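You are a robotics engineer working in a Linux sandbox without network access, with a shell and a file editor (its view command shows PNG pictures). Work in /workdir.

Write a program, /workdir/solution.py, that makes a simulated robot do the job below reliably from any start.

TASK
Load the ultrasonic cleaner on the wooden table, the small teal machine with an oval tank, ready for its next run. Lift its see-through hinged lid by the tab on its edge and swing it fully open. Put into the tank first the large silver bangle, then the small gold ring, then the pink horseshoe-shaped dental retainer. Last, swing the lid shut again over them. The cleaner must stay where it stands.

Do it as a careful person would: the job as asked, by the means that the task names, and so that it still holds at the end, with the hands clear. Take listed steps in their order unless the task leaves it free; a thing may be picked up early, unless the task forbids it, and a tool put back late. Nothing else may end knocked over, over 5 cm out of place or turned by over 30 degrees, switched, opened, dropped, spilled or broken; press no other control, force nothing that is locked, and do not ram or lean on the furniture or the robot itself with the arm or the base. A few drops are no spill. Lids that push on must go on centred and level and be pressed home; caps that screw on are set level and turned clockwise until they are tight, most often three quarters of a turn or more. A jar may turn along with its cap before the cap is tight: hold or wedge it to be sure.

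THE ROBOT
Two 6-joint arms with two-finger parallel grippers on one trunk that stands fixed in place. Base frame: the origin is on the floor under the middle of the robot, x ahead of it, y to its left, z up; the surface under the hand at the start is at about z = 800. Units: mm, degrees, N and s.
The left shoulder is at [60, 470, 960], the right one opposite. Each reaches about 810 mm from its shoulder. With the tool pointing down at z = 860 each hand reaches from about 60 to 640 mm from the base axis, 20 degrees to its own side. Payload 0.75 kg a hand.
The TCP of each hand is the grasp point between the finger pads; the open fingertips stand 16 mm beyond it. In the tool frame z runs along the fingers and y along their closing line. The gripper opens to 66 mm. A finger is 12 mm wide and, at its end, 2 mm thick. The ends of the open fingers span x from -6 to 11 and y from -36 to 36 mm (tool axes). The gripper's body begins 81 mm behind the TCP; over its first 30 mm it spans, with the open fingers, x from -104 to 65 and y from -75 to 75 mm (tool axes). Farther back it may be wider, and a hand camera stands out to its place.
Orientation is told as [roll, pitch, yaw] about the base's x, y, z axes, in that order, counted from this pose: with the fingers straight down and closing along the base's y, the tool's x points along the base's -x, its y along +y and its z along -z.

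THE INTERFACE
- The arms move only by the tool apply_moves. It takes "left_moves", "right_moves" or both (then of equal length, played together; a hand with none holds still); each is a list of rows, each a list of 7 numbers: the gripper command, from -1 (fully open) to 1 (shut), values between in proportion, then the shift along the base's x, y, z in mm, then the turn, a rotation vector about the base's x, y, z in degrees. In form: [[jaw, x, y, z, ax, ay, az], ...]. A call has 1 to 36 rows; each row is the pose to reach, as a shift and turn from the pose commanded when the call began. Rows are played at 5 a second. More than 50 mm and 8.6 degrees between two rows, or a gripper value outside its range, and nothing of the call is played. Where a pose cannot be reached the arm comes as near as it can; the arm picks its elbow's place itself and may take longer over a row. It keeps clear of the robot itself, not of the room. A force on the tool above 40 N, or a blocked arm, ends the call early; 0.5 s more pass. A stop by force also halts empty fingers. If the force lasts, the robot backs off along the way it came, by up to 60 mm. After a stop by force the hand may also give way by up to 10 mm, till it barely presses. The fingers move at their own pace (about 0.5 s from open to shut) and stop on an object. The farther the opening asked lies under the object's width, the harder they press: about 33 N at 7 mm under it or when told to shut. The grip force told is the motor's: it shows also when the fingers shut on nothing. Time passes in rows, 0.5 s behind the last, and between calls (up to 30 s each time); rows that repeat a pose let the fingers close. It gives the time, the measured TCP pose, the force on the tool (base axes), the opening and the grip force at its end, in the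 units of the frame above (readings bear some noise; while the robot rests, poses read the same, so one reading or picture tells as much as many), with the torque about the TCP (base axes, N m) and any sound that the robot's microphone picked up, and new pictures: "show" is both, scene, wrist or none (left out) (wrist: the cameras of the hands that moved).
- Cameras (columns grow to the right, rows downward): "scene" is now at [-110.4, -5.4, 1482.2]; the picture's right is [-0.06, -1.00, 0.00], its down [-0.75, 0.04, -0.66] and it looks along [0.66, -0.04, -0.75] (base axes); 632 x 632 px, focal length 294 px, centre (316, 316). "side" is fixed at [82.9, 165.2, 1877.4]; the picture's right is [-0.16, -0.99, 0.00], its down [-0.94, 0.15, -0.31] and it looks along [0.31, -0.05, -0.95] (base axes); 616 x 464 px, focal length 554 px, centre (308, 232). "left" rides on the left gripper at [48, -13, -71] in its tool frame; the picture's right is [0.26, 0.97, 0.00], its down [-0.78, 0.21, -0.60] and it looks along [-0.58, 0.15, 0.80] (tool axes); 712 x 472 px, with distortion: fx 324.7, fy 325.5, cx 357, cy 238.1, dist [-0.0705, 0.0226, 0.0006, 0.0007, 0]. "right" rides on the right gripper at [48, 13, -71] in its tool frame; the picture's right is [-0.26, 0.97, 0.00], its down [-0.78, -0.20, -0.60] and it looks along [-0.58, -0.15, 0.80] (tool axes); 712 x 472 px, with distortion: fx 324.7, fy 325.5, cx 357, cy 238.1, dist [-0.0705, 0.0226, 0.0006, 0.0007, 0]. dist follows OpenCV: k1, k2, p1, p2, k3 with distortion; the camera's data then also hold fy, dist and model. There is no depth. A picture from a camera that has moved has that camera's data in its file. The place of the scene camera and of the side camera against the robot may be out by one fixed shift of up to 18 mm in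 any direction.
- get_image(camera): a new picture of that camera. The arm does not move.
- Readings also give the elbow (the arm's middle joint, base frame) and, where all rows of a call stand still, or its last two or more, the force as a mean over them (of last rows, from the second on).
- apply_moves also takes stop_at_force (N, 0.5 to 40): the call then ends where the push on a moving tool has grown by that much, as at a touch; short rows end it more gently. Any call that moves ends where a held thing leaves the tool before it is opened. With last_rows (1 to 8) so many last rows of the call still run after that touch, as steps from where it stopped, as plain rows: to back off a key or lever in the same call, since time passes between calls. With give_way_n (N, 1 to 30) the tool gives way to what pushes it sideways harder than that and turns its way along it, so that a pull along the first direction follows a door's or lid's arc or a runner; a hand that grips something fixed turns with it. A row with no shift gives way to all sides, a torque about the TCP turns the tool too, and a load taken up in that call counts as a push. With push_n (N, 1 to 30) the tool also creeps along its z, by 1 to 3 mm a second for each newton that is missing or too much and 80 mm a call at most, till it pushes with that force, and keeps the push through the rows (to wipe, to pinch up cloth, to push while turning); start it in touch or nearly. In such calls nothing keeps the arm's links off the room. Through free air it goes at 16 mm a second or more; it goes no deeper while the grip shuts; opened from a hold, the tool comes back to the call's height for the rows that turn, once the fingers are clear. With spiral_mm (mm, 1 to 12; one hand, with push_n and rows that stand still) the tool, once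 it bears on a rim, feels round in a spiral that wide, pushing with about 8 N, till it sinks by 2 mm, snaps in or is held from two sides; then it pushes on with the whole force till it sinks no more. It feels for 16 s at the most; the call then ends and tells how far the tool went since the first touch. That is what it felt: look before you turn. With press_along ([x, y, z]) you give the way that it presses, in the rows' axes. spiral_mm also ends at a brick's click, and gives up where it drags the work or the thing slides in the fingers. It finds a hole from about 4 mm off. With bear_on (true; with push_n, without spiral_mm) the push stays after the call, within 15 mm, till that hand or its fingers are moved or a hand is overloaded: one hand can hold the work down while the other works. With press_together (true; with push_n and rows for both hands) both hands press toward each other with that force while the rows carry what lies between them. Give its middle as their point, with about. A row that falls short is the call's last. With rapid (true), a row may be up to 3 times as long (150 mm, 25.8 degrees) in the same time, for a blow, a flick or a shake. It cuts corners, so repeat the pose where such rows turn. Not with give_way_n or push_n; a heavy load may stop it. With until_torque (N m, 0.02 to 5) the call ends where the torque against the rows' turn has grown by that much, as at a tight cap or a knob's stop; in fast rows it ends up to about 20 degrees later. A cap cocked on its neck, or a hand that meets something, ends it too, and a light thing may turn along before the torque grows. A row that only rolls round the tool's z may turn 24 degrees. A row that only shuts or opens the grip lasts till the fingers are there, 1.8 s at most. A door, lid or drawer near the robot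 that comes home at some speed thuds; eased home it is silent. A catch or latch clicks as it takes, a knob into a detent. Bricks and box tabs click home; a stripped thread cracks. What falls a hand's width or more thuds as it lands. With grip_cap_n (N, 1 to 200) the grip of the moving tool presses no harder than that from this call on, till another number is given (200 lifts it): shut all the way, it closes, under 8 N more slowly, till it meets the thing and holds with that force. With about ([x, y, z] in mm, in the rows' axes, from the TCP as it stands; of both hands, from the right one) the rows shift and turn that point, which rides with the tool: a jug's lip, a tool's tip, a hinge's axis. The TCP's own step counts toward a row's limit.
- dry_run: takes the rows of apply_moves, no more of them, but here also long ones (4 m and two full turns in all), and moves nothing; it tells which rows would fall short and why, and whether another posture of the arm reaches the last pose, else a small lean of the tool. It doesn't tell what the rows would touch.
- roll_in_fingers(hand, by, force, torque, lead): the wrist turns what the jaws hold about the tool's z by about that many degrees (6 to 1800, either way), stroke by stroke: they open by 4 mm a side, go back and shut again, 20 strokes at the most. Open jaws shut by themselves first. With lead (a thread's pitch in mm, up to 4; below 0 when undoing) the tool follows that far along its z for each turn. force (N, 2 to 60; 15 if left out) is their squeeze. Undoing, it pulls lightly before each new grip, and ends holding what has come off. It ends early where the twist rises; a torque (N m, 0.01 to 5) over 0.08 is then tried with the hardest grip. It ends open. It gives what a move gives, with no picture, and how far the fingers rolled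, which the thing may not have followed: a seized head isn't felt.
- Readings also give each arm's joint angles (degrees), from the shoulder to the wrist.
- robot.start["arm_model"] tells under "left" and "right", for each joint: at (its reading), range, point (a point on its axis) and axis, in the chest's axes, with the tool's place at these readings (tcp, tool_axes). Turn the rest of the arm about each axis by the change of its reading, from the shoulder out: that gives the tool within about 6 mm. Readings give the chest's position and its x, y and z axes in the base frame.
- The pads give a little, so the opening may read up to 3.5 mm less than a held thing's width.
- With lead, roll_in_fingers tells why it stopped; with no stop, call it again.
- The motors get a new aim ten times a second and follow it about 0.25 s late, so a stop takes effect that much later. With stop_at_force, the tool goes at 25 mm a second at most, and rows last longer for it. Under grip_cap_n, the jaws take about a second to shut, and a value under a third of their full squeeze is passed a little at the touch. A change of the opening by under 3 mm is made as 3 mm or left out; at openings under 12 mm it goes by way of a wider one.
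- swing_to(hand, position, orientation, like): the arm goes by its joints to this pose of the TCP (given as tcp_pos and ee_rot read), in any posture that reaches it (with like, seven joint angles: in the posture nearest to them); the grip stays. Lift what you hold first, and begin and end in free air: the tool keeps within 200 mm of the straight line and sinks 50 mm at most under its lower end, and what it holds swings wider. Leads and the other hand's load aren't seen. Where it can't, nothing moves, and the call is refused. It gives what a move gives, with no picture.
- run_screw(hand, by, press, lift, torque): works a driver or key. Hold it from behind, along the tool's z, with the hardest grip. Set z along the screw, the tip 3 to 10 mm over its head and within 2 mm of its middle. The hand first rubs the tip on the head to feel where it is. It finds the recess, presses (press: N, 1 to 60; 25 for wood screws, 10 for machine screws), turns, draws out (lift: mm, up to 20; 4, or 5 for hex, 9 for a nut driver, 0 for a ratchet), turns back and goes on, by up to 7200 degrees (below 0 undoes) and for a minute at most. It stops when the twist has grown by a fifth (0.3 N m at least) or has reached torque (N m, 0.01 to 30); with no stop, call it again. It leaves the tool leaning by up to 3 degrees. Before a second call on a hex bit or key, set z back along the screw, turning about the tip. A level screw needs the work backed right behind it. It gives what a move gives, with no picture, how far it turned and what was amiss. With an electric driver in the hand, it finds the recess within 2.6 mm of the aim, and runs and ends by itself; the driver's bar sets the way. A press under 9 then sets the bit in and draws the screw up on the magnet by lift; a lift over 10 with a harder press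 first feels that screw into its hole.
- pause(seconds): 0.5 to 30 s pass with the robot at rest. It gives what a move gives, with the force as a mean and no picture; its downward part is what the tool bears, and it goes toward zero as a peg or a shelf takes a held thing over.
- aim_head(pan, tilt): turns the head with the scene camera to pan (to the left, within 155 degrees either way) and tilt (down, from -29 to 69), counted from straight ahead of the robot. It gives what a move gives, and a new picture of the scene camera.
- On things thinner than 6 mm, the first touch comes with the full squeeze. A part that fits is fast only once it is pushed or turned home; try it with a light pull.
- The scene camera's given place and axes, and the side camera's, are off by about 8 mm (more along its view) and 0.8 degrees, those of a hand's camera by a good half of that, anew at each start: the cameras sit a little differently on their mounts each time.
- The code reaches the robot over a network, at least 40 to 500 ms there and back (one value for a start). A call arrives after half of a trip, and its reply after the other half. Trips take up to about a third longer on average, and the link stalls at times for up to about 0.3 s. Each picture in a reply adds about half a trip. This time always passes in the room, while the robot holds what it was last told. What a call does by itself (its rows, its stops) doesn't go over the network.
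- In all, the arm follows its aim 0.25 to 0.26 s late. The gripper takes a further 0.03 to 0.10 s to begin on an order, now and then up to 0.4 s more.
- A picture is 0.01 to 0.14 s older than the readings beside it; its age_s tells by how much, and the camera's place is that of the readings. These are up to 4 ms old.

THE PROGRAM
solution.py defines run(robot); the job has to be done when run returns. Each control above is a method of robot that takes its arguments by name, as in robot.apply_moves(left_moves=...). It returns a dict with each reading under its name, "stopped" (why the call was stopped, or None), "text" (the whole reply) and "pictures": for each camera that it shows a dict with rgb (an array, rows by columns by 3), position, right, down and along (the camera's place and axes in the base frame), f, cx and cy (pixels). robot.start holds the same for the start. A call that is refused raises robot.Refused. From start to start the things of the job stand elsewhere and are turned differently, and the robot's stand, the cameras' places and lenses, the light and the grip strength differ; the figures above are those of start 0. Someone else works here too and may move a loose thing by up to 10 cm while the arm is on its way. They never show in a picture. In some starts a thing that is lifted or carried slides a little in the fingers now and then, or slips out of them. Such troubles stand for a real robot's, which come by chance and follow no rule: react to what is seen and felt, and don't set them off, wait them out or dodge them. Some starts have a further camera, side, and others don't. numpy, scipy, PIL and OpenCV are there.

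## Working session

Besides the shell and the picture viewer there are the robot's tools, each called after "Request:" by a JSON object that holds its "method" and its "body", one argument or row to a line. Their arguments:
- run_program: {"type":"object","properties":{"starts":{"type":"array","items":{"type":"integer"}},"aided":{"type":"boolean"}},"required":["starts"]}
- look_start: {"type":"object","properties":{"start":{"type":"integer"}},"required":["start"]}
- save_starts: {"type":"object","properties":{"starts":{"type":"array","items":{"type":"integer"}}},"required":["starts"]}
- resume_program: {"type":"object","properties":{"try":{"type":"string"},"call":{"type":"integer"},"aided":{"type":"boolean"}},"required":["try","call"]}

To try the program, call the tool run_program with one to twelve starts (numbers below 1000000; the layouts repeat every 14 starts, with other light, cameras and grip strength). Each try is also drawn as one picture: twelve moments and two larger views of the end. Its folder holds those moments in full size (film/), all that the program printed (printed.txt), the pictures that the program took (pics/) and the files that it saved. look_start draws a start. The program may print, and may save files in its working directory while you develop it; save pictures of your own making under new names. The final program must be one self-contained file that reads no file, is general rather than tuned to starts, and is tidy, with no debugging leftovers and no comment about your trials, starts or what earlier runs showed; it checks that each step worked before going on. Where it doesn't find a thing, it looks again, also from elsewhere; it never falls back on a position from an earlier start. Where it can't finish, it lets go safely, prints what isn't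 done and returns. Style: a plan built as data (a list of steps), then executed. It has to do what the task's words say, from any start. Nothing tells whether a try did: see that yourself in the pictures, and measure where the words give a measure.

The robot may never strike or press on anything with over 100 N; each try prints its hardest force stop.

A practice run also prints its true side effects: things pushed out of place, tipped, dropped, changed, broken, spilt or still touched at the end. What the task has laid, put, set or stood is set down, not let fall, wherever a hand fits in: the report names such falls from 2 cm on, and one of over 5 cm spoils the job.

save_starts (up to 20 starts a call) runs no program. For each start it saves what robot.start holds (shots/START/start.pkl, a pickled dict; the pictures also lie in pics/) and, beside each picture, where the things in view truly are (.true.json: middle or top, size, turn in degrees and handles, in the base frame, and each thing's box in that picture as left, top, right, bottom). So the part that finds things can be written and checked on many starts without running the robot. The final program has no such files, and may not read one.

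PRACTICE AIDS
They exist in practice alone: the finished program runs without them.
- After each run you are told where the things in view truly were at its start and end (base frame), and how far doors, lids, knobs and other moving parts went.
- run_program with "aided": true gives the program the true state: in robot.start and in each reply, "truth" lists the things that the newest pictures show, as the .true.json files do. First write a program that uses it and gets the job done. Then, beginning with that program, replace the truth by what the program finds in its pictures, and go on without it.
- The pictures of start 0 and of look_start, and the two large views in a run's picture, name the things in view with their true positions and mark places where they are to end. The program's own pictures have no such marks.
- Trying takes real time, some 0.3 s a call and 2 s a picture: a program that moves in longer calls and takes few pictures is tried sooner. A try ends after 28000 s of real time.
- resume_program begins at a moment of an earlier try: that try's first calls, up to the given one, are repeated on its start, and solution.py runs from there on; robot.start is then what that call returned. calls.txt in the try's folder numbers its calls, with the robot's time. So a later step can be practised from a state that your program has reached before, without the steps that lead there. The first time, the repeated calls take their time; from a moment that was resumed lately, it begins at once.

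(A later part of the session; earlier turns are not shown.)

```bash
cd /workdir; ls -la . src dev runs; cat src/a_geo.py src/b_arm.py
```

```text
.:
total 44
drwxr-xr-x  9 agent agent 4096 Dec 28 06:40 .
drwxr-xr-x 22 root  root  4096 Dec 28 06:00 ..
drwxr-xr-x  2 agent agent 4096 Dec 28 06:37 dev
drwxr-xr-x  2 agent agent 4096 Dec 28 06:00 pics
drwxr-xr-x  5 agent agent 4096 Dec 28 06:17 runs
drwxr-xr-x 36 agent agent 4096 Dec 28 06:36 shots
-rw-r--r--  1 agent agent 4179 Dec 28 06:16 solution.py
drwxr-xr-x  2 agent agent 4096 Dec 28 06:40 src
drwxr-xr-x  3 agent agent 4096 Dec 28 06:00 start0
drwxr-xr-x  2 agent agent 4096 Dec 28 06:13 v

dev:
total 44
drwxr-xr-x 2 agent agent 4096 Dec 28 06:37 .
drwxr-xr-x 9 agent agent 4096 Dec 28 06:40 ..
-rw-r--r-- 1 agent agent 3025 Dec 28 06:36 ba.py
-rw-r--r-- 1 agent agent 1466 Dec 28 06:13 base.py
-rw-r--r-- 1 agent agent 1065 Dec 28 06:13 e1.py
-rw-r--r-- 1 agent agent 1683 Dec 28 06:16 e2.py
-rw-r--r-- 1 agent agent 4266 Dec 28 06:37 fba.py
-rw-r--r-- 1 agent agent 1030 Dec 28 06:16 kin.py
-rw-r--r-- 1 agent agent 6569 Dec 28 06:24 vis0.py

runs:
total 20
drwxr-xr-x 5 agent agent 4096 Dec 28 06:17 .
drwxr-xr-x 9 agent agent 4096 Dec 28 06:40 ..
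drwxr-xr-x 3 agent agent 4096 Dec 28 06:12 002_start12
drwxr-xr-x 4 agent agent 4096 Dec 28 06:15 003_start12
drwxr-xr-x 4 agent agent 4096 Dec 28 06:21 004_start12

src:
total 36
drwxr-xr-x 2 agent agent  4096 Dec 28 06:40 .
drwxr-xr-x 9 agent agent  4096 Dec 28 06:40 ..
-rw-r--r-- 1 agent agent  2767 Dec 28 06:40 a_geo.py
-rw-r--r-- 1 agent agent  7222 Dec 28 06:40 b_arm.py
-rw-r--r-- 1 agent agent 12344 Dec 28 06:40 c_vis.py
import cv2
import numpy as np
from scipy.optimize import least_squares
from scipy.spatial.transform import Rotation


class Trouble(Exception):
    """A step could not be done."""


# ---------------------------------------------------------------- geometry (mm, degrees)

inv, norm = np.linalg.inv, np.linalg.norm
UP = np.array([0.0, 0.0, 1.0])
TOOL_DOWN = np.diag([-1.0, 1.0, -1.0])


def turn(vector):
    """Rotation matrix of a rotation vector."""
    return Rotation.from_rotvec(np.array(vector, float), degrees=True).as_matrix()


def turn_vector(matrix):
    return Rotation.from_matrix(matrix).as_rotvec(degrees=True)


def about(axis, angle):
    """Rotation matrices about a coordinate axis, for one angle or an array of them."""
    a = np.radians(np.asarray(angle, float))
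    i, j = (axis + 1) % 3, (axis + 2) % 3
    R = np.zeros(a.shape + (3, 3))
    R[..., axis, axis] = 1
    R[..., i, i] = R[..., j, j] = np.cos(a)
    R[..., j, i], R[..., i, j] = np.sin(a), -np.sin(a)
    return R


def pose(R=np.eye(3), p=(0, 0, 0)):
    R, p = np.asarray(R, float), np.asarray(p, float)
    T = np.zeros(np.broadcast_shapes(R.shape[:-2], p.shape[:-1]) + (4, 4))
    T[..., :3, :3], T[..., :3, 3], T[..., 3, 3] = R, p, 1
    return T


def apply(T, points):
    """Points carried by a pose; an array of poses gives one set of points for each."""
    points = np.asarray(points, float)
    if points.ndim == 1:
        return T[..., :3, :3] @ points + T[..., :3, 3]
    return points @ np.swapaxes(T[..., :3, :3], -1, -2) + T[..., None, :3, 3]


def nudge(x, centre=np.zeros(3)):
    """The motion that shifts by x[:3] and turns by x[3:] about a centre."""
    R = turn(x[3:6])
    return pose(R, x[:3] + centre - R @ centre)


def axes_matrix(*columns):
    u, _, v = np.linalg.svd(np.array(columns, float).T)
    return u @ v


def grid(*axes):
    """All combinations of the given values, one flat array for each axis."""
    return [g.ravel() for g in np.meshgrid(*[np.asarray(a, float) for a in axes], indexing="ij")]


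def heading(vector):
    return np.degrees(np.arctan2(vector[..., 1], vector[..., 0]))


def wrap(angle):
    return (angle + 180) % 360 - 180


def oval(a, b, z, centre=(0, 0), n=48):
    t = np.arange(n) * 2 * np.pi / n
    return np.stack([centre[0] + a * np.cos(t), centre[1] + b * np.sin(t), np.full(n, float(z))], 1)


def rounded_box(low, high, radius):
    low, high = np.array(low) + radius, np.array(high) - radius
    u, v = np.radians(grid(np.linspace(0, 90, 5), np.linspace(0, 90, 5)))
    octant = radius * np.stack([np.cos(u) * np.cos(v), np.sin(u) * np.cos(v), np.sin(v)], 1)
    corners = np.stack(grid([-1, 1], [-1, 1], [-1, 1]), 1)
    return np.concatenate([np.where(c > 0, high, low) + octant * c for c in corners])


# ---------------------------------------------------------------- the arms

UPPER_ARM, FOREARM, HAND, SHOULDER_BEND = 305.9, 300.0, 200.0, 11.3
JOINT_LOW = np.array([-170.0, -98, 28, -165, 14, -168])
JOINT_HIGH = np.array([170.0, 64, 165, 165, 120, 168])
JOINT_FRICTION = np.array([0.25, 1.05, 0.55, 0.3, 0.35, 0.25])
JAW_OPEN = 66.0
FINGERTIP = np.array([2.5, 0.0, 16.5])


class Arm:
    """One arm. Its poses and joints are the true ones as far as they are known: readings plus offsets."""

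    def __init__(self, robot, side):
        self.robot, self.side = robot, side
        self.sign = 1 if side == "right" else -1
        model = robot.start["arm_model"][side]
        self.shoulder = np.array(robot.start["chest position"]) + model["point"][1]
        self.offsets = np.zeros(6)
        self.mount = None
        self.opening = JAW_OPEN
        self.load = None
        self.read(robot.start)
        self.command = self.reading.copy()
        self.lag = np.stack([np.zeros(6), JOINT_FRICTION], 1)
        self.lag_doubt = np.array([np.diag([1.0, (0.3 * f) ** 2]) for f in JOINT_FRICTION])
        self.way = np.zeros(6)

    def links(self, q):
        """Elbow, wrist and tool pose at these joint angles."""
        q = np.asarray(q, float)
        waist = about(2, self.sign * q[..., 0])
        elbow = self.shoulder + UPPER_ARM * (waist @ about(1, q[..., 1] + SHOULDER_BEND))[..., 2]
        forearm = waist @ about(1, q[..., 1] + q[..., 2])
        wrist = elbow + FOREARM * forearm[..., 2]
        R = forearm @ about(2, self.sign * q[..., 3]) @ about(1, q[..., 4]) @ about(2, self.sign * q[..., 5])
        return elbow, wrist, pose(R, wrist + HAND * R[..., 2])

    def forward(self, q):
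        return self.links(q)[2]

    def inverse(self, T):
        """Joint angles for tool poses; a pose out of reach gives the stretched arm."""
        w = T[..., :3, 3] - HAND * T[..., :3, 2] - self.shoulder
        d = norm(w, axis=-1)

        def corner(near, far):
            return np.degrees(np.arccos(np.clip((near ** 2 + d ** 2 - far ** 2) / (2 * near * d), -1, 1)))

        slope = np.degrees(np.arccos(w[..., 2] / d))
        shoulder = slope - corner(UPPER_ARM, FOREARM) - SHOULDER_BEND
        forearm = slope + corner(FOREARM, UPPER_ARM)
        M = np.swapaxes(about(2, heading(w)) @ about(1, forearm), -1, -2) @ T[..., :3, :3]
        roll, spin = heading(M[..., 2]), np.degrees(np.arctan2(M[..., 2, 1], -M[..., 2, 0]))
        bend = np.degrees(np.arccos(np.clip(M[..., 2, 2], -1, 1)))
        return np.stack([self.sign * heading(w), shoulder, forearm - shoulder,
                         self.sign * roll, bend, self.sign * spin], -1)

    @staticmethod
    def room(q):
        """How many degrees the tightest joint has left."""
        return np.minimum(q - JOINT_LOW, JOINT_HIGH - q).min(-1)

    @property
    def joints(self):
        return self.motors + self.offsets

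    @property
    def pose(self):
        return self.forward(self.joints)

    def read(self, reply):
        R = Rotation.from_euler("xyz", reply[self.side + "_ee_rot"], degrees=True).as_matrix()
        self.reading = pose(R @ TOOL_DOWN, reply[self.side + "_tcp_pos"])
        self.motors = self.inverse(self.reading)
        self.width = reply[self.side + "_grip_width"]
        self.reply = reply

    def play(self, targets, **options):
        """Send commanded poses as rows, adding rows between those that lie too far apart."""
        jaw = float(np.clip(1 - 2 * self.opening / JAW_OPEN, -1, 1))
        poses = [self.command]
        for T in targets:
            last = poses[-1]
            shift, spin = T[:3, 3] - last[:3, 3], turn_vector(T[:3, :3] @ last[:3, :3].T)
            n = int(max(norm(shift) / 46, norm(spin) / 7.5)) + 1
            poses += [pose(turn(spin * k / n) @ last[:3, :3], last[:3, 3] + shift * k / n) for k in range(1, n + 1)]
        poses = poses[1:]
        while poses:
            spins = [turn_vector(T[:3, :3] @ self.command[:3, :3].T) for T in poses[:36]]
            count = next((k for k, spin in enumerate(spins) if norm(spin) > 75), len(spins))
            rows = [[jaw, *map(float, T[:3, 3] - self.command[:3, 3]), *map(float, spin)]
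                    for T, spin in zip(poses[:count], spins)]
            self.read(self.robot.apply_moves(**{self.side + "_moves": rows}, **options))
            self.command, poses = poses[count - 1], poses[count:]
            if self.reply["stopped"] or "out of reach" in self.reply["text"]:
                self.command = self.forward(self.motors - self.lag[:, 0])
                self.lag_doubt[:, 0, 0] += 1.0
                self.way[:] = 0
                return False
        return True

    def follow(self, path, free=True, **options):
        """Pass through joint angles, one row each. Each joint is led by as much as its friction holds it back."""
        began, at, targets = self.motors, self.motors.copy(), []
        for q in np.atleast_2d(path) - self.offsets:
            moving = np.abs(q - at) > 0.04
            self.way = np.where(moving, np.sign(q - at), 0.6 * self.way)
            at = np.where(moving, q, at)
            targets.append(self.forward(at - self.lag[:, 0] + self.way * self.lag[:, 1]))
        if not self.play(targets, **options):
            return False
        if free:
            self.learn_lag(began)
        return True

    def learn_lag(self, began):
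        """Update each joint's sag and friction from how far it stayed behind its command."""
        behind = self.motors - self.inverse(self.command)
        travel = np.abs(self.motors - began)
        self.lag_doubt[:, 0, 0] += (0.03 + 0.012 * travel[:3].sum() + 0.004 * travel[3:].sum()) ** 2
        for j in np.flatnonzero(np.abs(self.way) == 1):
            h = np.array([1.0, -self.way[j]])
            gain = self.lag_doubt[j] @ h / (h @ self.lag_doubt[j] @ h + 0.08 ** 2)
            self.lag[j] += gain * (behind[j] - h @ self.lag[j])
            self.lag_doubt[j] -= np.outer(gain, h @ self.lag_doubt[j])
        self.lag[:, 1] = np.clip(self.lag[:, 1], 0.3 * JOINT_FRICTION, 2.2 * JOINT_FRICTION)

    def line(self, target, step, start=None):
        """Joint angles along the straight line to a pose."""
        start = self.pose if start is None else start
        shift, spin = target[:3, 3] - start[:3, 3], turn_vector(target[:3, :3] @ start[:3, :3].T)
        n = int(max(norm(shift) / step, norm(spin) / (0.4 * step))) + 1
        t = np.arange(1, n + 1)[:, None] / n
        return self.inverse(pose(turn(spin * t) @ start[:3, :3], start[:3, 3] + shift * t))

    def miss(self, target):
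        return apply(target, FINGERTIP) - apply(self.pose, FINGERTIP)

    def reach(self, target, step=12, within=1.5, tries=4):
        """Go straight to a pose and correct until the fingertips are there."""
        for _ in range(tries):
            if not self.follow(self.line(target, step)):
                return False
            if norm(self.miss(target)) < within:
                return True
        return norm(self.miss(target)) < within + 2

    def grip(self, opening, rows=3, **options):
        self.opening = opening
        self.play([self.command] * rows, **options)
        return self.width
```

```bash
cd /workdir; cat src/c_vis.py
```

```text
# ---------------------------------------------------------------- pictures

class View:
    """A picture without lens distortion, and the camera's pose in the base frame."""

    def __init__(self, picture):
        rgb = picture["rgb"]
        self.focal = np.array([picture["f"], picture.get("fy", picture["f"])])
        self.centre = np.array([picture["cx"], picture["cy"]])
        self.size = np.array(rgb.shape[1::-1])
        if "dist" in picture:
            K = np.array([[self.focal[0], 0, self.centre[0]], [0, self.focal[1], self.centre[1]], [0, 0, 1]])
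            maps = cv2.initUndistortRectifyMap(K, np.array(picture["dist"], float), None, K,
                                               rgb.shape[1::-1], cv2.CV_32FC1)
            rgb = cv2.remap(rgb, *maps, cv2.INTER_CUBIC, borderMode=cv2.BORDER_REPLICATE)
        self.rgb = rgb.astype(np.float32)
        self.pose = pose(axes_matrix(picture["right"], picture["down"], picture["along"]), picture["position"])
        smooth = cv2.GaussianBlur(self.rgb, (0, 0), 0.8)
        self.light = smooth.mean(2)
        self.blue = np.log((smooth[..., 2] + 25) / (smooth[..., 0] + 25))
        self.hidden = np.zeros(rgb.shape[:2], np.float32)

    def pixels(self, points):
        """Pixels of points given in the camera's frame."""
        return points[..., :2] / np.maximum(points[..., 2:], 5) * self.focal + self.centre

    def project(self, points):
        return self.pixels(apply(inv(self.pose), points))

    def inside(self, pixels, border=0):
        return ((pixels >= border) & (pixels <= self.size - 1 - border)).all(-1)

    @staticmethod
    def sample(image, pixels):
        """Image values at a two-dimensional array of pixels."""
        pixels = pixels.astype(np.float32)
        return cv2.remap(image, pixels[..., 0], pixels[..., 1], cv2.INTER_LINEAR, borderMode=cv2.BORDER_REPLICATE)


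def fill_hull(image, pixels, value):
    hull = cv2.convexHull(np.round(np.clip(pixels, -5e3, 5e3) * 8).astype(np.int32))
    cv2.fillConvexPoly(image, hull, value, shift=3)


def hull_samples(view, points, spacing):
    """Evenly spaced samples on the outline of a convex body: their pixels, outward normals and places."""
    uv = view.pixels(points)
    first = cv2.convexHull(uv.astype(np.float32), returnPoints=False)[:, 0]
    second = np.roll(first, -1)
    edge = uv[second] - uv[first]
    length = norm(edge, axis=1) + 1e-9
    ends = np.r_[0, np.cumsum(length)]
    along = np.arange(spacing / 2, min(ends[-1], 8000), spacing)
    k = np.searchsorted(ends, along) - 1
    t = ((along - ends[k]) / length[k])[:, None]
    a, b = points[first[k]], points[second[k]]
    t_space = t * a[:, 2:] / (t * a[:, 2:] + (1 - t) * b[:, 2:])
    normal = edge[k, ::-1] * [1, -1] / length[k, None]
    pixel = uv[first[k]] + edge[k] * t
    keep = view.inside(pixel, 5)
    return pixel[keep], normal[keep], (a + (b - a) * t_space)[keep]


def profiles(view, images, pixels, normals, reach):
    """For each image, the values one pixel before and behind the places along each normal."""
    s = np.arange(-reach - 1, reach + 1.01, 0.5)
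    line = pixels[:, None] + s[:, None] * normals[:, None]
    values = [view.sample(image, line) for image in images]
    return s[2:-2], [(v[:, :-4], v[:, 4:]) for v in values]


def best_peak(s, score, reach):
    """Place and height of the strongest nearby peak in each row."""
    peak = np.zeros(score.shape, bool)
    peak[:, 1:-1] = (score[:, 1:-1] >= score[:, :-2]) & (score[:, 1:-1] >= score[:, 2:])
    k = np.argmax(np.sqrt(np.maximum(score, 0)) * np.exp(-0.5 * (s / reach) ** 2) * peak, 1)
    row, k = np.arange(len(score)), np.clip(k, 1, len(s) - 2)
    a, b, c = score[row, k - 1], score[row, k], score[row, k + 1]
    fine = np.clip(0.5 * (a - c) / np.minimum(a - 2 * b + c, -1e-6), -0.5, 0.5)
    return s[k] + 0.5 * fine, b * peak[row, k] * (a > 0) * (c > 0)


def solve(residuals, x, sigma, weights, scale, rounds=3):
    """Robust Gauss-Newton steps on x, which is expected within sigma of zero."""
    for _ in range(rounds):
        r = residuals(x)
        J = np.stack([(residuals(x + 0.02 * e) - r) / 0.02 for e in np.eye(len(x))], 1)
        w = weights / (1 + (r / scale) ** 2)
        H = J.T @ (J * w[:, None]) + np.diag(1 / sigma ** 2)
        x = x - np.linalg.solve(H, J.T @ (w * r) + x / sigma ** 2)
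    return x


# ---------------------------------------------------------------- the fingers in the hand's camera

# Cross-sections of a finger: z, then its span in x and, from the pad outward, in y.
FINGER = [(16.6, -2.4, 7.5, 0.0, 1.8), (-20.0, -15.2, 15.0, 3.4, 17.4), (-45.0, -24.0, 22.0, 5.0, 38.0),
          (-62.0, -30.0, 22.0, 6.0, 40.0)]


def finger_corners(side, width, sections):
    return np.array([[x, side * (width / 2 + y), z] for z, *span in sections for x in span[:2] for y in span[2:]])


def hide_fingers(view, mount, width):
    for side in (1, -1):
        for k in range(len(FINGER) - 1):
            corners = finger_corners(side, width, FINGER[k:k + 2])
            fill_hull(view.hidden, view.pixels(apply(inv(mount), corners)), 1)
    view.hidden = cv2.dilate(view.hidden, np.ones((9, 9), np.uint8))


def fit_mount(views, width, told):
    """The camera's true pose on the tool, from the outlines of the dark fingers; and the share that fits."""
    x, sigma = np.zeros(6), np.array([5, 5, 5, 0.05, 0.05, 0.05])
    for reach in (45, 35, 25, 15, 8, 5, 3, 3):
        to_camera = inv(nudge(x, told[:3, 3]) @ told)
        found = []
        for view, side in [(view, side) for view in views for side in (1, -1)]:
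            corners = apply(to_camera, finger_corners(side, width, FINGER[:2]))
            pixel, normal, place = hull_samples(view, corners, 3)
            place = apply(inv(to_camera), place)
            s, [(inner, outer)] = profiles(view, [view.light], pixel, normal, reach)
            still_finger = np.maximum.accumulate(inner, 1) < 110
            shift, height = best_peak(s, (outer - inner) * still_finger, 2 * reach)
            weight = np.clip((height - 8) / 15, 0, 1) * (place[:, 2] > -19)
            found.append((place, pixel + shift[:, None] * normal, normal, weight))
        place, edge, normal, weight = map(np.concatenate, zip(*found))

        def residuals(x):
            return ((views[0].pixels(apply(inv(nudge(x, told[:3, 3]) @ told), place)) - edge) * normal).sum(1)

        x = solve(residuals, x, sigma, weight, reach / 5)
    share = (weight * (np.abs(residuals(x)) < 0.8)).sum() / (place[:, 2] > -19).sum()
    return nudge(x, told[:3, 3]) @ told, share


# ---------------------------------------------------------------- the cleaner
# Its frame: origin on the table under the middle of its base, y from the tab toward the hinge.

TANK_MIDDLE = np.array([0.0, 15.3])
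TANK_OUTER, TANK_INNER = np.array([92.7, 60.2]), np.array([84.0, 52.0])
BASE_TOP, TANK_FLOOR, TANK_RIM = 55.0, 60.0, 110.0
HINGE = np.array([0.0, 79.0, 113.0])
LID_OPEN = 100.0
TAB_WIDTH = 31.0

# Convex parts: corner points, and how blue each looks (the table counts as 0).
PARTS = {
    "base": (rounded_box([-93.7, -84.2, 2], [93.7, 79.3, BASE_TOP], 14.2), 3),
    "button": (np.concatenate([oval(10.1, 10.1, z, (45, -65), 16) for z in (BASE_TOP, 62)]), 1),
    "hinge": (rounded_box([-19.7, 70, 70], [19.7, 85.6, 109.1], 1), 1),
    "tank": (np.concatenate([oval(*TANK_OUTER, z, TANK_MIDDLE) for z in (BASE_TOP, 108)]), 1),
    "lid": (np.concatenate([oval(91.5 * k, 59.5 * k, z, TANK_MIDDLE) for k, z in ((1, 114.4), (0.6, 116))]), 2),
    "tab": (rounded_box([-15.8, -57.6, 112.8], [15.8, -40.9, 116.3], 1), 3),
}
LID_PARTS = ("lid", "tab")


def lid_pose(angle):
    """Carries points of the shut lid to where they are when it is open by this angle."""
    R = about(0, -np.asarray(angle, float))
    return pose(R, HINGE - R @ HINGE)


def paint_cleaner(view, T, angle, image):
    """Paint part numbers, far parts first, for the cleaner at pose T in the camera's frame."""
    eye = inv(T)[:3, 3]
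    behind = {"hinge": eye[1] < 72, "button": (eye[:2] - [45, -65]) @ [0.35, -0.93] < -15}
    names = ["base", *[n for n in behind if behind[n]], "tank", *[n for n in behind if not behind[n]], *LID_PARTS]
    bodies = [apply(T @ lid_pose(angle * (name in LID_PARTS)), PARTS[name][0]) for name in names]
    for k, body in enumerate(bodies):
        fill_hull(image, view.pixels(body), k + 1)
    return names, bodies, np.array([0] + [PARTS[name][1] for name in names])


def cleaner_edges(view, T, angle, reach):
    """The visible outline of the cleaner's parts, and the edges found within reach of it."""
    labels = np.zeros(view.light.shape, np.uint8)
    names, bodies, blueness = paint_cleaner(view, T, angle, labels)
    outline = []
    for k, (name, body) in enumerate(zip(names, bodies), 1):
        pixel, normal, place = hull_samples(view, body, 2 if name in ("tab", "button") else 4)
        inner, outer, at = [tuple(np.round(pixel + d * normal).astype(int).T[::-1]) for d in (-2, 2, 0)]
        keep = (labels[inner] == k) & (labels[outer] < k) & (view.hidden[at] == 0)
        on_lid = name in LID_PARTS
        place = apply(inv(T @ lid_pose(angle * on_lid)), place)
        sign = np.sign(blueness[k] - blueness[labels[outer]])
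        outline.append([a[keep] for a in (pixel, normal, place, sign, np.full(len(keep), name))])
    pixel, normal, place, sign, part = map(np.concatenate, zip(*outline))
    if len(pixel) < 30:
        return None
    s, (blue, light, hidden) = profiles(view, [view.blue, view.light, view.hidden], pixel, normal, reach)
    d_blue = blue[0] - blue[1]
    d_light = np.abs(light[0] - light[1]) / (0.5 * (light[0] + light[1]) + 60)
    expected = d_blue * sign[:, None]
    score = np.where(sign[:, None] != 0, expected + 0.5 * d_light * (expected > 0), 0.6 * (np.abs(d_blue) + d_light))
    shift, height = best_peak(s, score * (hidden[0] + hidden[1] == 0), reach)
    return place, part, pixel + shift[:, None] * normal, normal, np.clip((height - 0.03) / 0.1, 0, 1), shift


class Sighting:
    """The cleaner's pose in a camera's frame and its lid's angle, fitted to the edges in one picture."""

    def __init__(self, view, guess, angle, doubt, reaches):
        """doubt: how many mm and degrees the guessed pose, and how many degrees the lid's angle, may be off."""
        x, sigma = np.zeros(7), np.array([doubt[0]] * 3 + [doubt[1]] * 3 + [doubt[2]])
        centre = apply(guess, [0, 0, 90])
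        self.pose, self.angle, self.share, self.count, self.lid_share = guess, angle, 0.0, 0, 0.0
        for reach in reaches:
            edges = cleaner_edges(view, self.pose, self.angle, reach)
            if edges is None:
                return
            place, part, edge, normal, weight, _ = edges
            on_lid = np.isin(part, LID_PARTS)

            def residuals(x):
                points = np.where(on_lid[:, None], apply(lid_pose(angle + x[6]), place), place)
                return ((view.pixels(apply(nudge(x, centre) @ guess, points)) - edge) * normal).sum(1)

            x = solve(residuals, x, sigma, weight * min(0.15, 1.5 / reach), reach / 5)
            self.pose, self.angle = nudge(x, centre) @ guess, angle + x[6]
        fits = (np.abs(residuals(x)) < 1.2) & (weight > 0.15)
        self.share, self.count = fits.mean(), int(fits.sum())
        self.lid_share = fits[on_lid].sum() / max(on_lid.sum(), 20)


def aim_at_cleaner(view, T, angle):
    """Turn a rough pose in the camera's frame so that the cleaner's shape covers the bluest patch nearby."""
    labels = np.zeros(view.light.shape, np.uint8)
    blueness = paint_cleaner(view, T, angle, labels)[2]

    def small(image):
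        return cv2.resize(image.astype(np.float32), None, fx=0.25, fy=0.25, interpolation=cv2.INTER_AREA)

    shape = small(np.minimum(blueness[labels], 2))
    near = cv2.dilate((shape > 0).astype(np.uint8), np.ones((15, 15), np.uint8)) > 0
    if not near.any():
        return T
    shape = np.where(near, shape - shape[near].mean(), 0).astype(np.float32)
    blue = np.clip(view.blue, -0.5, 0.4)
    blue = small((blue - blue[view.hidden == 0].mean()) * (1 - view.hidden))
    match = cv2.matchTemplate(np.pad(blue, 18), shape, cv2.TM_CCORR)
    right, down = np.degrees((np.array(cv2.minMaxLoc(match)[3]) - 18) * 4 / view.focal)
    return pose(turn([-down, right, 0])) @ T
```

View /workdir/start0/pics/000_scene.png

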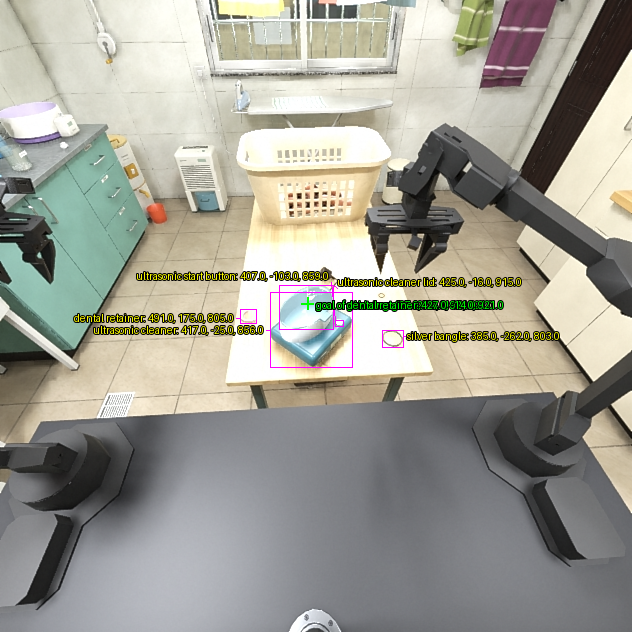

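```bash
cd /workdir; cat start0/pics/000_scene.true.json 2>/dev/null | head -150; ls start0 start0/pics; cat shots/0/pics/*scene.true.json | head -120
```

```text
start0:
pics

start0/pics:
000_left.json
000_left.png
000_right.json
000_right.png
000_scene.json
000_scene.png
000_side.json
000_side.png
{"time_s": 0.0, "things": [{"name": "ultrasonic cleaner lid", "centre": [425.0, -16.0, 915.0], "handles": [[381.0, -65.0, 915.0]], "moves": "turns", "axis": [-0.75, 0.67, 0.0], "pivot": [469.0, 34.0, 915.0], "now": -0.0, "shut_open": [0.0, 100.0], "box": [279, 285, 333, 329]}, {"name": "silver bangle", "centre": [385.0, -262.0, 803.0], "size": [66.0, 66.0, 10.0], "yaw": 166.0, "tilt": 0, "foot_top_z": [799.0, 808.0], "box": [382, 330, 403, 347]}, {"name": "ultrasonic cleaner", "centre": [417.0, -25.0, 856.0], "size": [190.0, 170.0, 110.0], "yaw": -42.0, "tilt": 1, "foot_top_z": [800.0, 912.0], "box": [270, 292, 352, 367]}, {"name": "gold ring", "centre": [564.0, -267.0, 802.0], "size": [26.0, 26.0, 6.0], "yaw": 71.0, "tilt": 0, "foot_top_z": [799.0, 805.0]}, {"name": "dental retainer", "centre": [491.0, 175.0, 805.0], "size": [61.0, 39.0, 14.0], "yaw": 33.0, "tilt": 0, "foot_top_z": [798.0, 812.0], "box": [240, 309, 256, 323]}, {"name": "ultrasonic start button", "centre": [407.0, -103.0, 859.0], "handles": [[407.0, -103.0, 862.0]], "moves": "slides", "axis": [0.01, 0.01, -1.0], "now": -0.0, "shut_open": [0.0, 4.0], "box": [335, 320, 343, 326]}]}
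```

```bash
cd /workdir; cat dev/base.py dev/kin.py dev/e2.py dev/ba.py; cat runs/004_start12/calls.txt | head -20; python3 -c "
import pickle
s=pickle.load(open('shots/0/start.pkl','rb'))
print(s.keys())
print(s['text'][:3000])
print(s['arm_model'])
print(s.get('truth'))
"
```

```text
import numpy as np, pickle, cv2
from scipy.spatial.transform import Rotation as Rot
np.set_printoptions(precision=1,suppress=True,linewidth=200)
R0=np.diag([-1.,1,-1])
def rot_of(e): return Rot.from_euler('xyz',e,degrees=True).as_matrix()@R0
def eul_of(R): return Rot.from_matrix(R@R0).as_euler('xyz',degrees=True)
def rv(v): return Rot.from_rotvec(np.asarray(v,float),degrees=True).as_matrix()
def vr(R): return Rot.from_matrix(R).as_rotvec(degrees=True)
LOG=[]
class Arm:
    def __init__(s,robot,h):
        s.r=robot;s.h=h;s.jaw=-1;s.take(robot.start);s.cp=s.p.copy();s.cR=s.R.copy()
    def take(s,d):
        s.d=d;s.p=np.array(d[s.h+'_tcp_pos']);s.R=rot_of(d[s.h+'_ee_rot'])
    def go(s,p,R,jaw=None,step=40,astep=7,show='none',hold=0,tag='',**kw):
        if jaw is not None: s.jaw=jaw
        dp=np.asarray(p,float)-s.cp;dr=vr(R@s.cR.T)
        n=int(max(1,np.ceil(np.linalg.norm(dp)/step),np.ceil(np.linalg.norm(dr)/astep)))
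        rows=[[s.jaw,*(dp*(i+1)/n),*(dr*(i+1)/n)] for i in range(n)]
        rows+=[rows[-1]]*hold
        d=s.r.apply_moves(**{s.h+'_moves':[[float(x) for x in r] for r in rows]},show=show,**kw)
        s.cp=np.array(p,float);s.cR=R.copy();s.take(d)
        print(tag,s.h,'cmd',s.cp,eul_of(R),'err',s.p-s.cp,vr(s.R@R.T),'F',d[s.h+'_wrist_force'],'w',d[s.h+'_grip_width'],d['stopped'],'t',d['time_s'])
        LOG.append(dict(d,tag=tag,cmd=(s.cp,s.cR),hand=s.h))
        return d
def dump(): pickle.dump(LOG,open('log.pkl','wb'))
SHO={'left':np.array([60.,470,960]),'right':np.array([60.,-470,960])}
SGN={'left':-1,'right':1}
L1,L2,L3,OFF=305.9,300.0,200.0,11.3
QLO=np.array([-175,-104,2,-175,-105,-175.]);QHI=np.array([175,70,178,175,126,175.])
def Rz(a): return rv([0,0,a])
def Ry(a): return rv([0,a,0])
def Rx(a): return rv([a,0,0])
def fk(h,q):
    s=SGN[h]
    A=Rz(s*q[0]);e=SHO[h]+A@Ry(q[1]+OFF)@[0,0,L1]
    B=A@Ry(q[1]+q[2]);w=e+B@[0,0,L2]
    R=B@Rz(s*q[3])@Ry(q[4])@Rz(s*q[5])
    return w+R@[0,0,L3],R
def ik(h,p,R):
    s=SGN[h];w=np.asarray(p)-R[:,2]*L3-SHO[h]
    D=np.linalg.norm(w)
    if D>L1+L2-0.5: return None
    az=np.degrees(np.arctan2(w[1],w[0]));el=np.degrees(np.arctan2(np.hypot(w[0],w[1]),w[2]))
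    a1=np.degrees(np.arccos((L1*L1+D*D-L2*L2)/(2*L1*D)));a2=np.degrees(np.arccos((L2*L2+D*D-L1*L1)/(2*L2*D)))
    q2=el-a1-OFF;q3=el+a2-q2
    M=(Rz(az)@Ry(q2+q3)).T@R
    a,b,c=Rot.from_matrix(M).as_euler('ZYZ',degrees=True)
    return np.array([s*az,q2,q3,s*a,b,s*c])
def jq(d,h): return np.array(d[h+'_joint angles'])[[0,1,3,4,5,6]]
def okq(q,m=4): return q is not None and np.all(q>QLO+m) and np.all(q<QHI-m) and q[2]>22
def path_ok(h,p0,R0_,p1,R1):
    dr=vr(R1@R0_.T)
    return all(okq(ik(h,p0+(p1-p0)*t,rv(dr*t)@R0_),1) for t in np.linspace(0.1,1,10))
def run(robot):
    L=Arm(robot,'left');Rr=Arm(robot,'right')
    LOG.append(dict(robot.start,tag='start'))
    T={t['name']:t for t in robot.start['truth']}
    lid=T['ultrasonic cleaner lid'];c=np.array(lid['centre']);hd=np.array(lid['handles'][0])
    L.go([250,420,1120],R0);Rr.go([250,-420,1120],R0)
    def view(A,tgt,dist,yaw,pitch,spin=0,jaw=-1,tag='',show='wrist'):
        s=SGN[A.h]
        camp=np.array([48,13*s,-71.])
        R=Rz(yaw*s)@Ry(-pitch)@Rz(spin*s)@R0
        look=np.array([-0.33,-0.1*s,0.93]);look/=np.linalg.norm(look)
        p=tgt-R@(camp+look*dist)
        if not path_ok(A.h,A.cp,A.cR,p,R):
            print('skip',tag,p,ik(A.h,p,R));return
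        return A.go(p,R,jaw=jaw,show=show,hold=2,tag=tag)
    for A in (Rr,L):
        view(A,c,260,50,20,tag='v0',show='both')
        view(A,c,200,50,10,tag='v1')
        view(A,c,220,50,15,60,tag='v2')
        view(A,c,220,50,15,-50,tag='v3')
        view(A,c,200,50,35,tag='v4')
        view(A,c+[0,0,-20],250,80,55,tag='v5')
        view(A,hd,190,80,60,tag='v6')
        view(A,hd,190,20,50,tag='v6b')
        view(A,hd,150,45,10,tag='v7')
        for j in (0,0.5,1):view(A,hd,150,45,10,jaw=j,tag='v8')
        view(A,c,260,50,20,tag='v0')
        p=A.cp.copy();R=A.cR.copy()
        for ax in range(3):
            e=np.eye(3)[ax]
            for k in (3,6,9,12,9,6,3,0,-3,-6,0):
                A.go(p+e*k,R,tag=f'step{ax}')
        A.go([250,-420*SGN[A.h],1120],R0)
    dump()
for f in('base','kin','vis0'):exec(open(f'dev/{f}.py').read())
from PIL import Image
import json
D=dict(pickle.load(open('/tmp/D.pkl','rb')),hz0=70,tz=108,ld=116)
P=parts(D)
def anchors(things,pic,Tc):
    A=[]
    for t in things:
        if t['name'] in('gold ring','silver bangle') and 'box' in t:
            b=t['box']
            if b[0]<3 or b[1]<3 or b[2]>708: continue
            K=np.array([[pic['f'],0,pic['cx']],[0,pic['fy'],pic['cy']],[0,0,1]])
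            A.append((tf(inv(Tc),t['centre']),cv2.undistortPoints(np.array([[[(b[0]+b[2])/2,(b[1]+b[3])/2]]]),K,pic['dist'],P=K)[0,0],t['name']))
    return A
def ringc(v,uv,r):
    return uv
def tc_of(things):
    t={x['name']:x for x in things};l=t['ultrasonic cleaner lid'];y=np.array(l['pivot'])-l['handles'][0];yaw=np.degrees(np.arctan2(y[1],y[0]))-90
    c=t['ultrasonic cleaner'];return pose(Rz(yaw),[*c['centre'][:2],800]),c['foot_top_z']==[800,910]
V=[]
for T,d in pickle.load(open('/tmp/V.pkl','rb')):
    p=d['pictures'][d['hand']];V.append([View(p),T,[]])
for s in range(34):
  for h in('left','right'):
    d=pickle.load(open(f'shots/{s}/start.pkl','rb'));th=json.load(open(f'shots/{s}/pics/000_{h}.true.json'))['things']
    Tc,flat=tc_of(th);v=View(d['pictures'][h]);c=v.px(tf(inv(v.T)@Tc,[0,0,80]))
    if not flat or not(100<c[0]<600 and c[1]>40): continue
    T,q=fit(v,shift(v,inv(v.T)@Tc,P),P)
    if q>.75: V.append([v,T,anchors(th,d['pictures'][h],Tc)])
print(len(V))
free=[k for k in D if k not in('bz0','hz0','tz')]
for L in (6,4,3,3,2.5):
    P=parts(D);S=[]
    for v,T,_ in V:
        O,_,_=outline(v,T,P);p,n,sg=[np.concatenate([o[k] for o in O]) for k in('p','n','sign')]
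        off,w=search(v,p,n,sg,L,darkmask(v));S.append((O,p+off[:,None]*n,n,np.r_[w,np.full(2*len(V[len(S)][2]),2)]))
    for it in range(3):
        def res(D,k,T):
            O,q,n,w=S[k];X=np.concatenate([pts(D,o) for o in O]);v=V[k][0]
            return np.concatenate([((v.px(tf(T,X))-q)*n).sum(1)]+[(v.px(tf(T,a))-b)*.3 for a,b,_ in V[k][2]])
        P=parts(D);Pd=[parts(dict(D,**{k:D[k]+.05})) for k in free];N=len(free)+6*len(V);H=np.eye(N)*1e-2;g=np.zeros(N);rr=[]
        for k,(v,T,_) in enumerate(V):
            r=res(P,k,T);c=tf(T,[0,0,90]);J=np.zeros((len(r),N))
            for i,p_ in enumerate(Pd):J[:,i]=(res(p_,k,T)-r)/.05
            for i in range(6):J[:,len(free)+6*k+i]=(res(P,k,delta(np.eye(6)[i]*.05,c)@T)-r)/.05
            w=S[k][3]/(1+(r/(L/5))**2);H+=J.T@(J*w[:,None]);g+=J.T@(w*r);rr.append(r[S[k][3]>.5])
        for k,val in(('btx',45),('bty',-65),('btz',62),('bz1',55)):
            i=free.index(k);H[i,i]+=30;g[i]+=30*(D[k]-val)
        x=-np.linalg.solve(H,g)
        for i,k in enumerate(free):D[k]+=x[i]
        for k in range(len(V)):V[k][1]=delta(x[len(free)+6*k:][:6],tf(V[k][1],[0,0,90]))@V[k][1]
    print(L,np.median(np.abs(np.concatenate(rr))))
print({k:round(float(x),1) for k,x in D.items()})
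print([ (n[0],(v.px(tf(T,a))-b).round(1).tolist()) for v,T,A in V for a,b,n in A])
pickle.dump(D,open('/tmp/D2.pkl','wb'))
1 2.4 s apply_moves
2 4.7 s apply_moves
3 7.7 s apply_moves
4 9.3 s apply_moves
5 12.2 s apply_moves
6 16.5 s apply_moves
7 19.1 s apply_moves
8 21.4 s apply_moves
9 22.9 s apply_moves
10 25.7 s apply_moves
11 27.2 s apply_moves
12 28.6 s apply_moves
13 30.1 s apply_moves
14 31.8 s apply_moves
15 32.6 s apply_moves
16 33.4 s apply_moves
17 34.2 s apply_moves
18 35.0 s apply_moves
19 35.8 s apply_moves
20 36.6 s apply_moves
dict_keys(['stopped', 'text', 'time_s', 'left_tcp_pos', 'left_ee_rot', 'left_wrist_force', 'left_ft_torque', 'left_grip_width', 'left_gripper_force', 'left_joint angles', 'left_elbow', 'right_tcp_pos', 'right_ee_rot', 'right_wrist_force', 'right_ft_torque', 'right_grip_width', 'right_gripper_force', 'right_joint angles', 'right_elbow', 'chest position', 'chest axes', 'head pan, tilt', 'pictures', 'arm_model'])
time_s: 0.0
left_tcp_pos: [300.1, 470.0, 1158.5]
left_ee_rot: [0.1, 0.3, 0.1]
left_wrist_force: [-0.2, 0.3, 0.4]
left_ft_torque: [0.02, 0.01, -0.02]
left_grip_width: 66.0
left_gripper_force: 0.2
left_joint angles: [0.1, -19.3, 0.0, 90.8, -0.1, 108.9, 0.1]
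left_elbow: [17.1, 470.1, 1263.0]
right_tcp_pos: [298.5, -191.3, 1152.4]
right_ee_rot: [-0.4, 0.2, -0.1]
right_wrist_force: [0.1, 0.6, -1.0]
right_ft_torque: [0.06, -0.04, 0.0]
right_grip_width: 66.0
right_gripper_force: 0.0
right_joint angles: [49.5, 5.0, 0.0, 65.9, -0.1, 109.7, 49.5]
right_elbow: [115.1, -405.1, 1254.0]
chest position: [0.1, -0.4, 960.0]
chest axes: [[1.0, 0.0, 0.0], [0.0, 1.0, 0.0], [0.0, 0.0, 1.0]]
head pan, tilt: [-3.2, 48.9]
{'left': {'at': [0.12, -19.33, 0.01, 90.78, -0.09, 108.89, 0.14], 'range': [[-175.0, 175.0], [-104.0, 70.0], [0.0, 0.0], [2.0, 178.0], [-175.0, 175.0], [-105.0, 126.0], [-175.0, 175.0]], 'point': [[60.0, 470.0, -48.1], [60.0, 470.0, 0.0], [60.0, 470.0, 0.0], [16.9, 470.1, 302.8], [206.5, 469.7, 366.4], [301.3, 469.5, 398.2], [300.7, 469.6, 293.5]], 'axis': [[0.0, 0.0, -1.0], [0.0022, 1.0, 0.0], [0.0, 0.0, 0.0], [0.0022, 1.0, 0.0], [-0.948, 0.0021, -0.3181], [0.0017, 1.0, 0.0015], [0.0059, -0.0015, 1.0]], 'slides': [False, False, False, False, False, False, False], 'tcp': [300.2, 469.8, 198.5], 'tool_axes': [[-1.0, -0.0015, 0.0051], [-0.0015, 1.0, 0.0015], [-0.0051, 0.0015, -1.0]]}, 'right': {'at': [49.47, 4.95, 0.0, 65.89, -0.06, 109.67, 49.48], 'range': [[-175.0, 175.0], [-104.0, 70.0], [0.0, 0.0], [2.0, 178.0], [-175.0, 175.0], [-105.0, 126.0], [-175.0, 175.0]], 'point': [[60.0, -470.0, -48.0], [60.0, -470.0, 0.0], [60.0, -470.0, 0.0], [115.4, -405.2, 293.7], [238.1, -261.6, 359.4], [299.5, -189.8, 392.2], [299.0, -190.6, 287.4]], 'axis': [[0.0, 0.0, 1.0], [-0.7601, 0.6498, 0.0], [0.0, 0.0, 0.0], [-0.7601, 0.6498, 0.0], [0.6138, 0.718, 0.3281], [-0.7599, 0.65, -0.001], [-0.0051, -0.0074, -1.0]], 'slides': [False, False, False, False, False, False, False], 'tcp': [298.6, -191.3, 192.4], 'tool_axes': [[-1.0, 0.0013, 0.0043], [0.0013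, 1.0, -0.0074], [-0.0043, -0.0074, -1.0]]}}
None
```

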